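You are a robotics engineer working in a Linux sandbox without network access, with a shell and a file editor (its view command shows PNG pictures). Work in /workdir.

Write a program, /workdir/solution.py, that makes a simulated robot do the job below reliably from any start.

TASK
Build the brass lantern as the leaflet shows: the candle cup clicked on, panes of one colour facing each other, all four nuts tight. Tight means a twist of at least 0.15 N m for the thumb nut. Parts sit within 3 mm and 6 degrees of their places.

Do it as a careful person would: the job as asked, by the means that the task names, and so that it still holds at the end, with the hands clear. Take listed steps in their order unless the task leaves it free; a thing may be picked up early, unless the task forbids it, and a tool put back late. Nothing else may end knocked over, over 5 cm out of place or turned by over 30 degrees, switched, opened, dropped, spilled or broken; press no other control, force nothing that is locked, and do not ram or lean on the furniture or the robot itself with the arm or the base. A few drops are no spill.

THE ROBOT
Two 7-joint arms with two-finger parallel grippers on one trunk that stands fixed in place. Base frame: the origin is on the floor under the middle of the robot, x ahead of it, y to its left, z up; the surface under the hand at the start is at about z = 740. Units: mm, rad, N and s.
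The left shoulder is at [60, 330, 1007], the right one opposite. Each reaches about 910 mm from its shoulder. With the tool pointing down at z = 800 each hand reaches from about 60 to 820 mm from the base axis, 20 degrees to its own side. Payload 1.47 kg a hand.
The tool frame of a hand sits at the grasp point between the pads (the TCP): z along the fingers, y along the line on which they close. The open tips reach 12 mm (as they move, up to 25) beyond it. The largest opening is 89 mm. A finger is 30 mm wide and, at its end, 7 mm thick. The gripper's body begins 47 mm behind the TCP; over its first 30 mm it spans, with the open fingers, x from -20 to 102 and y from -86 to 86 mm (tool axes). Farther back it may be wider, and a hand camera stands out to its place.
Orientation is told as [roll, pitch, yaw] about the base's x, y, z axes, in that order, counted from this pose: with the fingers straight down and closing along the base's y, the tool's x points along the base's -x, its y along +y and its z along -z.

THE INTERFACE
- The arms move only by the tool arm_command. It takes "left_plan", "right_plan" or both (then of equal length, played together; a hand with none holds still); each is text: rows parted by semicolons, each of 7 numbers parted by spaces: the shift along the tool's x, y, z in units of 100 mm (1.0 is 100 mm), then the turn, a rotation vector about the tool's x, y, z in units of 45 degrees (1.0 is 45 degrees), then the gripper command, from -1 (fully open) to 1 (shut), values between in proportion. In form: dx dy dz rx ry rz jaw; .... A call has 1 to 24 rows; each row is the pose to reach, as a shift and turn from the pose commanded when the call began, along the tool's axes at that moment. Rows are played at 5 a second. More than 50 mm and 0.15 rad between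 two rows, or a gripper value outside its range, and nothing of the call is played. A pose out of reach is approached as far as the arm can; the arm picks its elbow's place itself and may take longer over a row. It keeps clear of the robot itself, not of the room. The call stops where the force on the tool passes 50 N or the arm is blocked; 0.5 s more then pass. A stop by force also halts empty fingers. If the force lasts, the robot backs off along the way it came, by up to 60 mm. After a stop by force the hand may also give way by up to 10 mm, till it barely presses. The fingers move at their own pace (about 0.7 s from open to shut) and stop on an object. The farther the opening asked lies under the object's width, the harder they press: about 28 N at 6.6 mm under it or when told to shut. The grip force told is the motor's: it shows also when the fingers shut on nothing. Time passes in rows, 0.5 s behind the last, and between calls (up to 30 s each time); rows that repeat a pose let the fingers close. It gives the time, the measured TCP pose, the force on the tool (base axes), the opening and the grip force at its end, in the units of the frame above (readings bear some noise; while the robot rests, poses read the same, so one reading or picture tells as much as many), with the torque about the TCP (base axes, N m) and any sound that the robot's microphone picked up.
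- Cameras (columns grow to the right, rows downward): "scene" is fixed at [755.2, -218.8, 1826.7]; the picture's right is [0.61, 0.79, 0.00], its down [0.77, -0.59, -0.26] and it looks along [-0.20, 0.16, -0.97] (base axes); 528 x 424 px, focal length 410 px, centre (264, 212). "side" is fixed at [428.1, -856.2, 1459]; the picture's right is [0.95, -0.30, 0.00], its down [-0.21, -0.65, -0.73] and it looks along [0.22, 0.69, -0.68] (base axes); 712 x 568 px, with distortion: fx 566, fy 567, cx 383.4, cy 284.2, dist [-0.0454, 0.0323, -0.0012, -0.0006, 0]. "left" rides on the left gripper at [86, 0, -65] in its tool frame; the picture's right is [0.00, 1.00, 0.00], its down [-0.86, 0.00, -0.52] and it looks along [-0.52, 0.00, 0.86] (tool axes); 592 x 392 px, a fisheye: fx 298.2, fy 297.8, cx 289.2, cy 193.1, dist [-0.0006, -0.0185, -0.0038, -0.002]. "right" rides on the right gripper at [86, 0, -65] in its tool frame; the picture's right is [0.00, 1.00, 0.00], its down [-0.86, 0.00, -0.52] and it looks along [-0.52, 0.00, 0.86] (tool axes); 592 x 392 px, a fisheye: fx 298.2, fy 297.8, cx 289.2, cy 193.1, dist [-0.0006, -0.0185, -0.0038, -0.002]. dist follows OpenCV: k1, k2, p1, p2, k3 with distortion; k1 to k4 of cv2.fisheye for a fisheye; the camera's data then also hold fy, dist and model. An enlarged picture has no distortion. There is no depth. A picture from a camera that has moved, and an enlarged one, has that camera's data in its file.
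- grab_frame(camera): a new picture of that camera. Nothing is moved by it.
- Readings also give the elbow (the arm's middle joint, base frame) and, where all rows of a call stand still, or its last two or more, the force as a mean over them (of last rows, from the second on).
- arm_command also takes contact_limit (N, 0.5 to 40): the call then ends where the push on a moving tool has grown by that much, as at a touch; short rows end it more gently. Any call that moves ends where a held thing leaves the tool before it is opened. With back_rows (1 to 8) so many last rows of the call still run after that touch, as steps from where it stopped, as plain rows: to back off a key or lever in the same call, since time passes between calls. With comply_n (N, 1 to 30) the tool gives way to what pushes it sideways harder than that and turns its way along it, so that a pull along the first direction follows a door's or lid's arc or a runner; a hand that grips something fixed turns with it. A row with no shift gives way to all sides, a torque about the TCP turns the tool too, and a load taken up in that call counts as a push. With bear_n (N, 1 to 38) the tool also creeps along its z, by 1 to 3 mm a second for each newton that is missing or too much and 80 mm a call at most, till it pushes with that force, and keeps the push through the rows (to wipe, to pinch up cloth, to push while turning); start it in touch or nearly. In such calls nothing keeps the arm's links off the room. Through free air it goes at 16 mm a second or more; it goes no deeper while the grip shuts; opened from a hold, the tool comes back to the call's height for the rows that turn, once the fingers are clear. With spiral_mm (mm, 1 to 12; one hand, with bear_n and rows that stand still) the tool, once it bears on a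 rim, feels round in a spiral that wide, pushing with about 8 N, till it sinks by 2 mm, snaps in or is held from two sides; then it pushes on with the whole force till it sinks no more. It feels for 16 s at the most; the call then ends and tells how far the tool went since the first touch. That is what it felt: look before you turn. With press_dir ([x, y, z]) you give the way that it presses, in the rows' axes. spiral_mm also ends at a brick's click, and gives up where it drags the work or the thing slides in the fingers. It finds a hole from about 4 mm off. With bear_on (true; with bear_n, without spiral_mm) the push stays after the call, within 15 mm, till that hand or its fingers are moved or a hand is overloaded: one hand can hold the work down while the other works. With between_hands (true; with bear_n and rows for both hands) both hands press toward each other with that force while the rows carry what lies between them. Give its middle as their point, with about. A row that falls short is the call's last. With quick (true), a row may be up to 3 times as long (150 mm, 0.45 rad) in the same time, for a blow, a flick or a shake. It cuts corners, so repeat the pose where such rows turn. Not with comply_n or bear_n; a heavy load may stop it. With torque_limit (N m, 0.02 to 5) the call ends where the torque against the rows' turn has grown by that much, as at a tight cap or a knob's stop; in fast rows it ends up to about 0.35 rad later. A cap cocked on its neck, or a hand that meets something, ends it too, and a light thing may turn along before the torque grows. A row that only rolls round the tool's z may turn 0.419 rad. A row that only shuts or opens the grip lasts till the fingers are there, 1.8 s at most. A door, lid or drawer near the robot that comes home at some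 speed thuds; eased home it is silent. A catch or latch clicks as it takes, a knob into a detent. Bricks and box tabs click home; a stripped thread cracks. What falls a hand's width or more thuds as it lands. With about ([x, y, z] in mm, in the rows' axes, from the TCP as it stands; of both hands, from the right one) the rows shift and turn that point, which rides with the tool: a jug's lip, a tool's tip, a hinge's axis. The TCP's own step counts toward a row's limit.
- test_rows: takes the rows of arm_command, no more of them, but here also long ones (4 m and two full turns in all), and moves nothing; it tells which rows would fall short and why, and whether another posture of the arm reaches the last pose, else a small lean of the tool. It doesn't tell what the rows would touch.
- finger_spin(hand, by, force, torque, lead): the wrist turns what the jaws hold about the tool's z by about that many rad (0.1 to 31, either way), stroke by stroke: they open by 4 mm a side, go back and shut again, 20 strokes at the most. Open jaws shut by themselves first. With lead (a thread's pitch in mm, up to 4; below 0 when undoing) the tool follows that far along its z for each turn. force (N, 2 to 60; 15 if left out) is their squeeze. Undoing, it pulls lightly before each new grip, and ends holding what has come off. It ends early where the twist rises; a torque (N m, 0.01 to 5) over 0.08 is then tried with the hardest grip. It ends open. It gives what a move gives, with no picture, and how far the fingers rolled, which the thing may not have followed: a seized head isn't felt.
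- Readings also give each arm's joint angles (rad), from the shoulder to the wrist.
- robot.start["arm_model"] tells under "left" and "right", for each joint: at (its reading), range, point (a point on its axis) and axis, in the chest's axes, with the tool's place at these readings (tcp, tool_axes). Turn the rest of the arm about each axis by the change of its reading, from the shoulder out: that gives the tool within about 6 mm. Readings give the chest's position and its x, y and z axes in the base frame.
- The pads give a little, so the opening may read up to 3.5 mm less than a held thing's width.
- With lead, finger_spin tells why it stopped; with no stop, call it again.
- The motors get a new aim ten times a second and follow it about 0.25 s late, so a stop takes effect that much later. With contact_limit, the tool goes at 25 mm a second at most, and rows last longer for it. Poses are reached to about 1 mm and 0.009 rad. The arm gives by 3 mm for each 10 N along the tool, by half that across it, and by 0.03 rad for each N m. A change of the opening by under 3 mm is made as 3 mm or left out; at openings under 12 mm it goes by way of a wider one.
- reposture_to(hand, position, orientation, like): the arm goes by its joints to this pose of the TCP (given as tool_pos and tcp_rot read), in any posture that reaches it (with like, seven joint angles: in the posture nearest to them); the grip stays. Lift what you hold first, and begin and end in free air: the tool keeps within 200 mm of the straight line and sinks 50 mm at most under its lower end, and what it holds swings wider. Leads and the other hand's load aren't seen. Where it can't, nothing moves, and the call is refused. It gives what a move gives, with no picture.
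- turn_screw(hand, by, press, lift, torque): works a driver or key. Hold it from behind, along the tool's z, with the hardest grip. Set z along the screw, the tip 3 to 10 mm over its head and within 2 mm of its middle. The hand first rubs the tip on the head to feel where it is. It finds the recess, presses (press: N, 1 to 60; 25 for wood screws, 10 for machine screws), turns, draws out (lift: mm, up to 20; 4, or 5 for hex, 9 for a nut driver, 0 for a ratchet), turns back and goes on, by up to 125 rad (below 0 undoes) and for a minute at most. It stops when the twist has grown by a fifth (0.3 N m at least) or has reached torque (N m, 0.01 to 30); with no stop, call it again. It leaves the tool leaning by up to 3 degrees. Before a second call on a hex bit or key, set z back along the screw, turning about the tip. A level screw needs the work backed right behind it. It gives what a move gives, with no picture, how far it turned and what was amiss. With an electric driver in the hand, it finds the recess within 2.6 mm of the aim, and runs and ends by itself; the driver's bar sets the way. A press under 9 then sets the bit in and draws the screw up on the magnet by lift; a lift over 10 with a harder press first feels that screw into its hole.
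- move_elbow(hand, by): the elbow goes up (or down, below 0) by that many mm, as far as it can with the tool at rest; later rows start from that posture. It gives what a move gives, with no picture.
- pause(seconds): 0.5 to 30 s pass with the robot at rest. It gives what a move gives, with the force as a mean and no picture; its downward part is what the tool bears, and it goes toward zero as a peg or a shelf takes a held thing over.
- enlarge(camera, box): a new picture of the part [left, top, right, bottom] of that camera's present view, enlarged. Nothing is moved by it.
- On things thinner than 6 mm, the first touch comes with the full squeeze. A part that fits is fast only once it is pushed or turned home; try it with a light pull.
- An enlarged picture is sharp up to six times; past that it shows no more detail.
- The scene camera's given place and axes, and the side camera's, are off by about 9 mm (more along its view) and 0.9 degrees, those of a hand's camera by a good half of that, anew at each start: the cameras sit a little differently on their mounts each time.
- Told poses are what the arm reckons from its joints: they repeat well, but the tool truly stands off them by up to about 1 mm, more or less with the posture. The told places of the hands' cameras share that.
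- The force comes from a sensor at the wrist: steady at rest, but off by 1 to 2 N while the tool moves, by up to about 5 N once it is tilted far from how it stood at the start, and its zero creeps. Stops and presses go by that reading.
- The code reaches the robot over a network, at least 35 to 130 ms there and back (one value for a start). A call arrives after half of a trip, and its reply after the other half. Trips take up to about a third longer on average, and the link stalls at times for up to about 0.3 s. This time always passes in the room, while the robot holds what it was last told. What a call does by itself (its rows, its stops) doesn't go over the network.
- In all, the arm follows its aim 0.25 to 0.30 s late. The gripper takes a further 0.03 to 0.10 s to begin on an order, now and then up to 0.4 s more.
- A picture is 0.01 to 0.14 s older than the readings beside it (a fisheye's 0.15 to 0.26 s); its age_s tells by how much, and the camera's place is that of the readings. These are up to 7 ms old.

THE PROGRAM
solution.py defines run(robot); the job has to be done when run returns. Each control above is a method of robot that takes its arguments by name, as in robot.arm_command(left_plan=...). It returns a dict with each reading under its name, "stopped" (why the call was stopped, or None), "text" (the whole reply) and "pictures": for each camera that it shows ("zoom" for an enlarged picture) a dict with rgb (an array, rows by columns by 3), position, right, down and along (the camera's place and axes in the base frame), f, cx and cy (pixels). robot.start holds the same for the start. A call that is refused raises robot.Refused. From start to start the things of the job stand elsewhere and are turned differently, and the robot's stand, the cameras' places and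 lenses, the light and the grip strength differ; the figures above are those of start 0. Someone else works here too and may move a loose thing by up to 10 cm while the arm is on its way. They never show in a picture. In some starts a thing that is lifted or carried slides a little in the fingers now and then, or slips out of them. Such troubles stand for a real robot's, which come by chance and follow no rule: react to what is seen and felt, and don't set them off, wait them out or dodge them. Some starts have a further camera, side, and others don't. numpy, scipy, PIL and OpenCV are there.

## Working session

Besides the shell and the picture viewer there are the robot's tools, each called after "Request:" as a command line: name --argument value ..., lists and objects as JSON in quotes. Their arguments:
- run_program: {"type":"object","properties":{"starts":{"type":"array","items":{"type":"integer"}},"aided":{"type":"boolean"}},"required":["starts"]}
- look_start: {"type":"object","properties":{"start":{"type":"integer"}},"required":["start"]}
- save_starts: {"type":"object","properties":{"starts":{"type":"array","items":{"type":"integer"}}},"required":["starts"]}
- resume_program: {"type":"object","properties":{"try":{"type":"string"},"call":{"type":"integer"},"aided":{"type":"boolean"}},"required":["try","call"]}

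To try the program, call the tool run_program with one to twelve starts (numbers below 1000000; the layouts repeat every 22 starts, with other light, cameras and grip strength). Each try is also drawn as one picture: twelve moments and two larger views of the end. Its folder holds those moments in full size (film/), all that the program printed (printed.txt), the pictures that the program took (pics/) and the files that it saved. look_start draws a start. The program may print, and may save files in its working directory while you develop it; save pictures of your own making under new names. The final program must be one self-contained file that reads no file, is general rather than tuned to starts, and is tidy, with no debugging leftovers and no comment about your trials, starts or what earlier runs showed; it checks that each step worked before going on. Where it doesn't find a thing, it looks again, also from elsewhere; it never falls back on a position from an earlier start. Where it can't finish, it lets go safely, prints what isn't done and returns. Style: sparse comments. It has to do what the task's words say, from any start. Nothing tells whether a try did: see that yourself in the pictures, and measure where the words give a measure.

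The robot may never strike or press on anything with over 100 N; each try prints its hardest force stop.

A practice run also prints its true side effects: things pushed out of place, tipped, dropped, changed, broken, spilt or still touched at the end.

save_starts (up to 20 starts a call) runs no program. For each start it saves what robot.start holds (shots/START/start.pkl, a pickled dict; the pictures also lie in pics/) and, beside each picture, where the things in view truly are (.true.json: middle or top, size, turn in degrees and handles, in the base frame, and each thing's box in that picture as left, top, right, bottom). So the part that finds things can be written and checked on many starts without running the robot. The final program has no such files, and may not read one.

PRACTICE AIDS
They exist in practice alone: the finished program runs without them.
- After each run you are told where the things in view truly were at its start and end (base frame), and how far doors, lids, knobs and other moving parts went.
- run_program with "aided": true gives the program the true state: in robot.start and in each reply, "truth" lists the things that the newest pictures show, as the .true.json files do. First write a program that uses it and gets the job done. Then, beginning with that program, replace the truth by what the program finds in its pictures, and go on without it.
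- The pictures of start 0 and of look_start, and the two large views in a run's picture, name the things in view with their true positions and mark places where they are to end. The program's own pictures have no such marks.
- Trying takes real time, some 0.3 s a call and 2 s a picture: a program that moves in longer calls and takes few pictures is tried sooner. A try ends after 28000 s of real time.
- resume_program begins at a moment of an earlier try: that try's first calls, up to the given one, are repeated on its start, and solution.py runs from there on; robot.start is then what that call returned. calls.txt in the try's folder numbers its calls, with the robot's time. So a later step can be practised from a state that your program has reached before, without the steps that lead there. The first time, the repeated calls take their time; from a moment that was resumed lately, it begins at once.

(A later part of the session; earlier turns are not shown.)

View /workdir/v/end035.png

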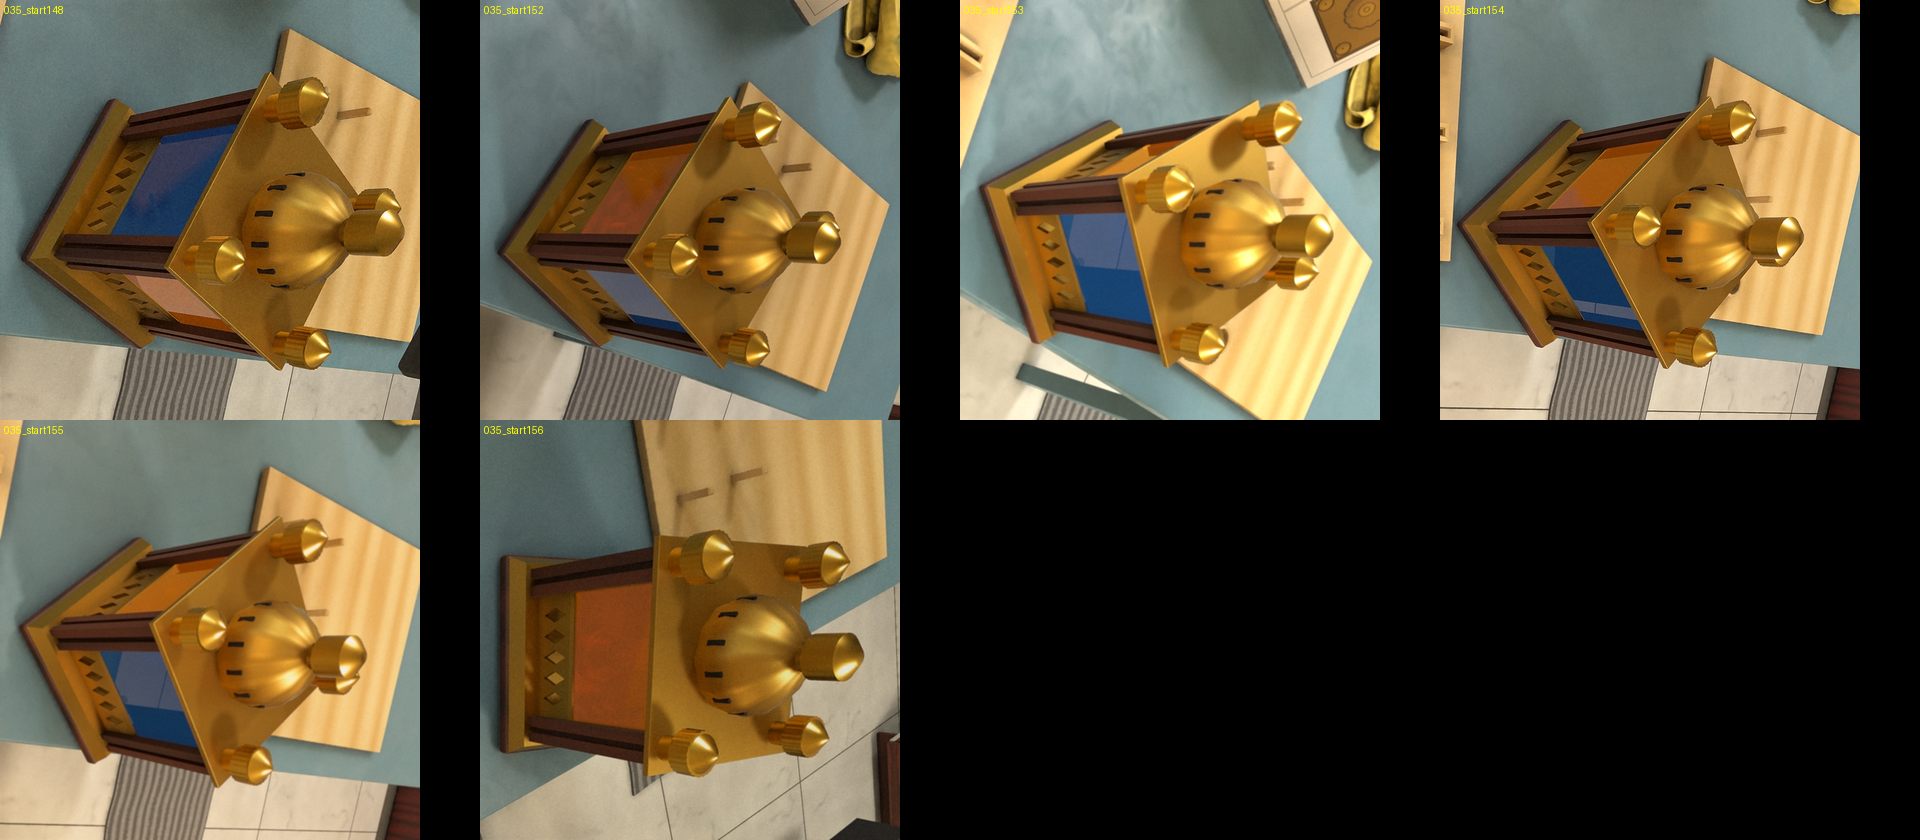

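View /workdir/v/rec_f.png

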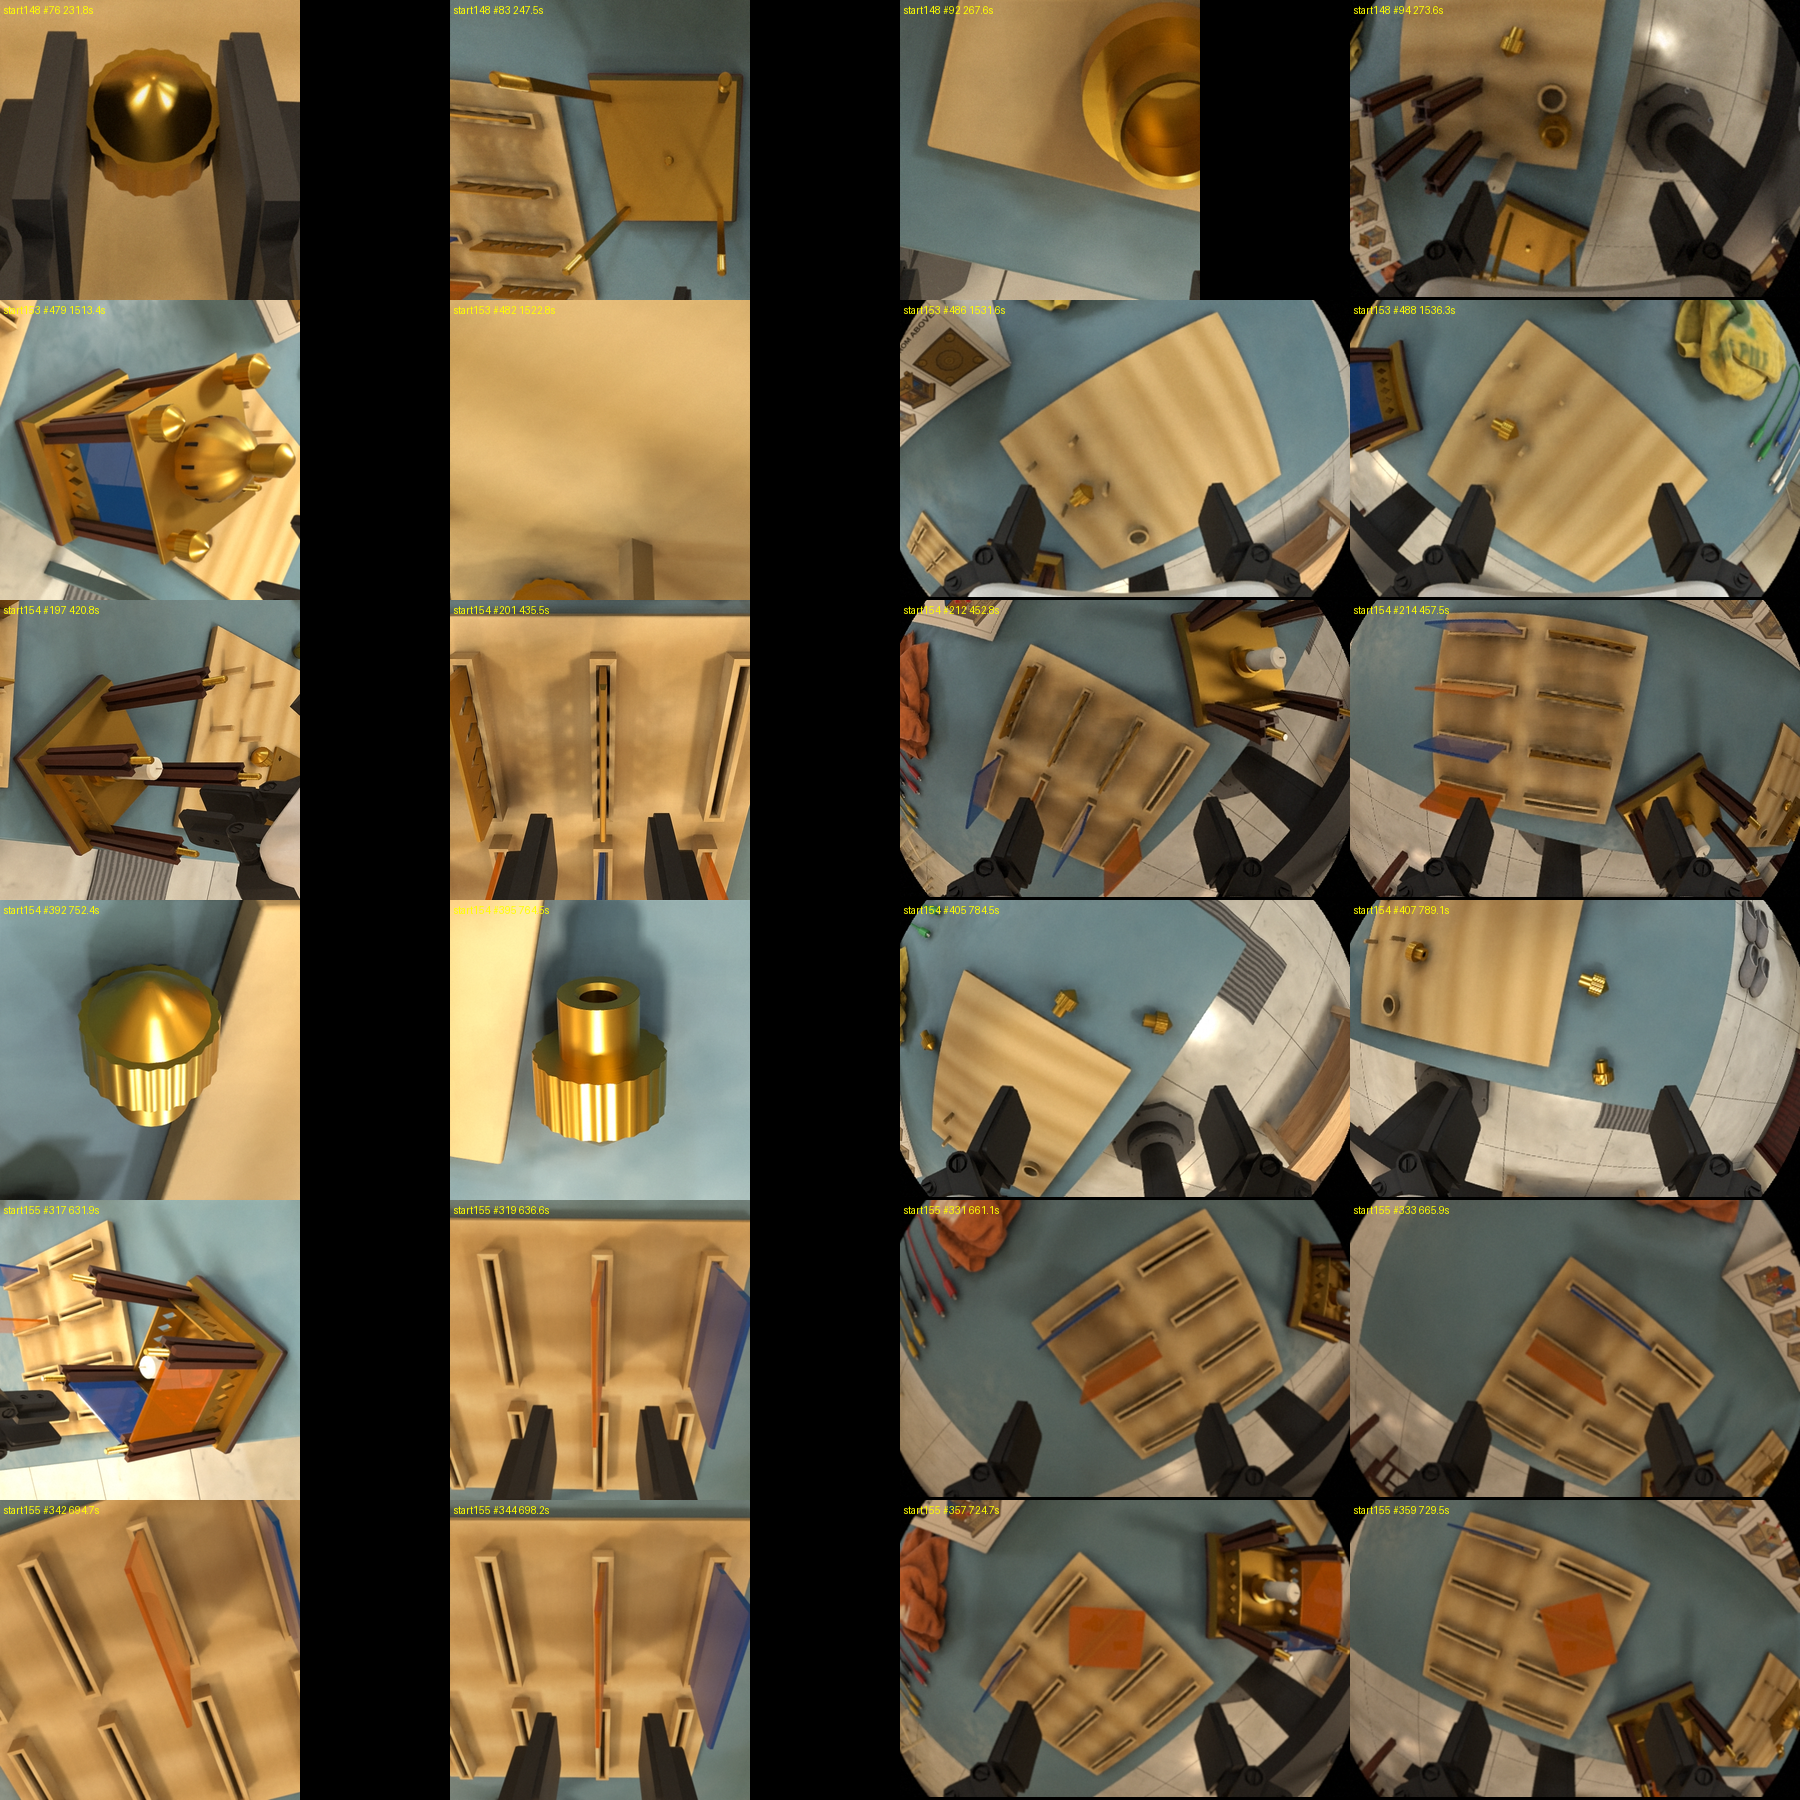

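```bash
cd /workdir; cat dev/t81.py | head -40; for d in runs/035_*; do echo "== $d"; wc -l $d/printed.txt; tail -8 $d/printed.txt; done
```

```text
import sys,glob,os
from PIL import Image, ImageDraw
rows=[]
for r in sys.argv[2:]:
    calls=[l.split() for l in open(f'runs/{r}/calls.txt')]
    shots=[c for c in calls if c[3] in('grab_frame','enlarge')]
    pics=sorted(glob.glob(f'runs/{r}/pics/*.png'),key=lambda s:int(os.path.basename(s).split('_')[0]))
    pics=[p for p in pics if not os.path.basename(p).startswith('000')]
    assert len(pics)==len(shots),(r,len(pics),len(shots))
    groups=[]
    for i,c in enumerate(shots):
        if c[3]=='grab_frame':
            if groups and int(c[0])-int(shots[groups[-1][-1]][0])<=6: groups[-1].append(i)
            else: groups.append([i])
    for g in groups[1:]:
        if len(g)>1: rows.append([(f'{r[4:]} #{shots[i][0]} {shots[i][1]}s',pics[i]) for i in (g[0]-2,g[0]-1,g[0]+1,g[0]+2)])
W,H=450,300
sheet=Image.new('RGB',(W*4,H*len(rows)))
for y,row in enumerate(rows):
    for x,(t,p) in enumerate(row):
        im=Image.open(p).convert('RGB'); s=min(W/im.width,H/im.height); im=im.resize((int(im.width*s),int(im.height*s)),Image.LANCZOS)
        ImageDraw.Draw(im).text((4,4),t,fill=(255,255,0)); sheet.paste(im,(W*x,H*y))
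sheet.save(sys.argv[1]); print(len(rows))
== runs/035_start148
1 runs/035_start148/printed.txt
The lantern is built.
== runs/035_start152
1 runs/035_start152/printed.txt
The lantern is built.
== runs/035_start153
1 runs/035_start153/printed.txt
The lantern is built.
== runs/035_start154
1 runs/035_start154/printed.txt
The lantern is built.
== runs/035_start155
1 runs/035_start155/printed.txt
The lantern is built.
== runs/035_start156
1 runs/035_start156/printed.txt
The lantern is built.
```

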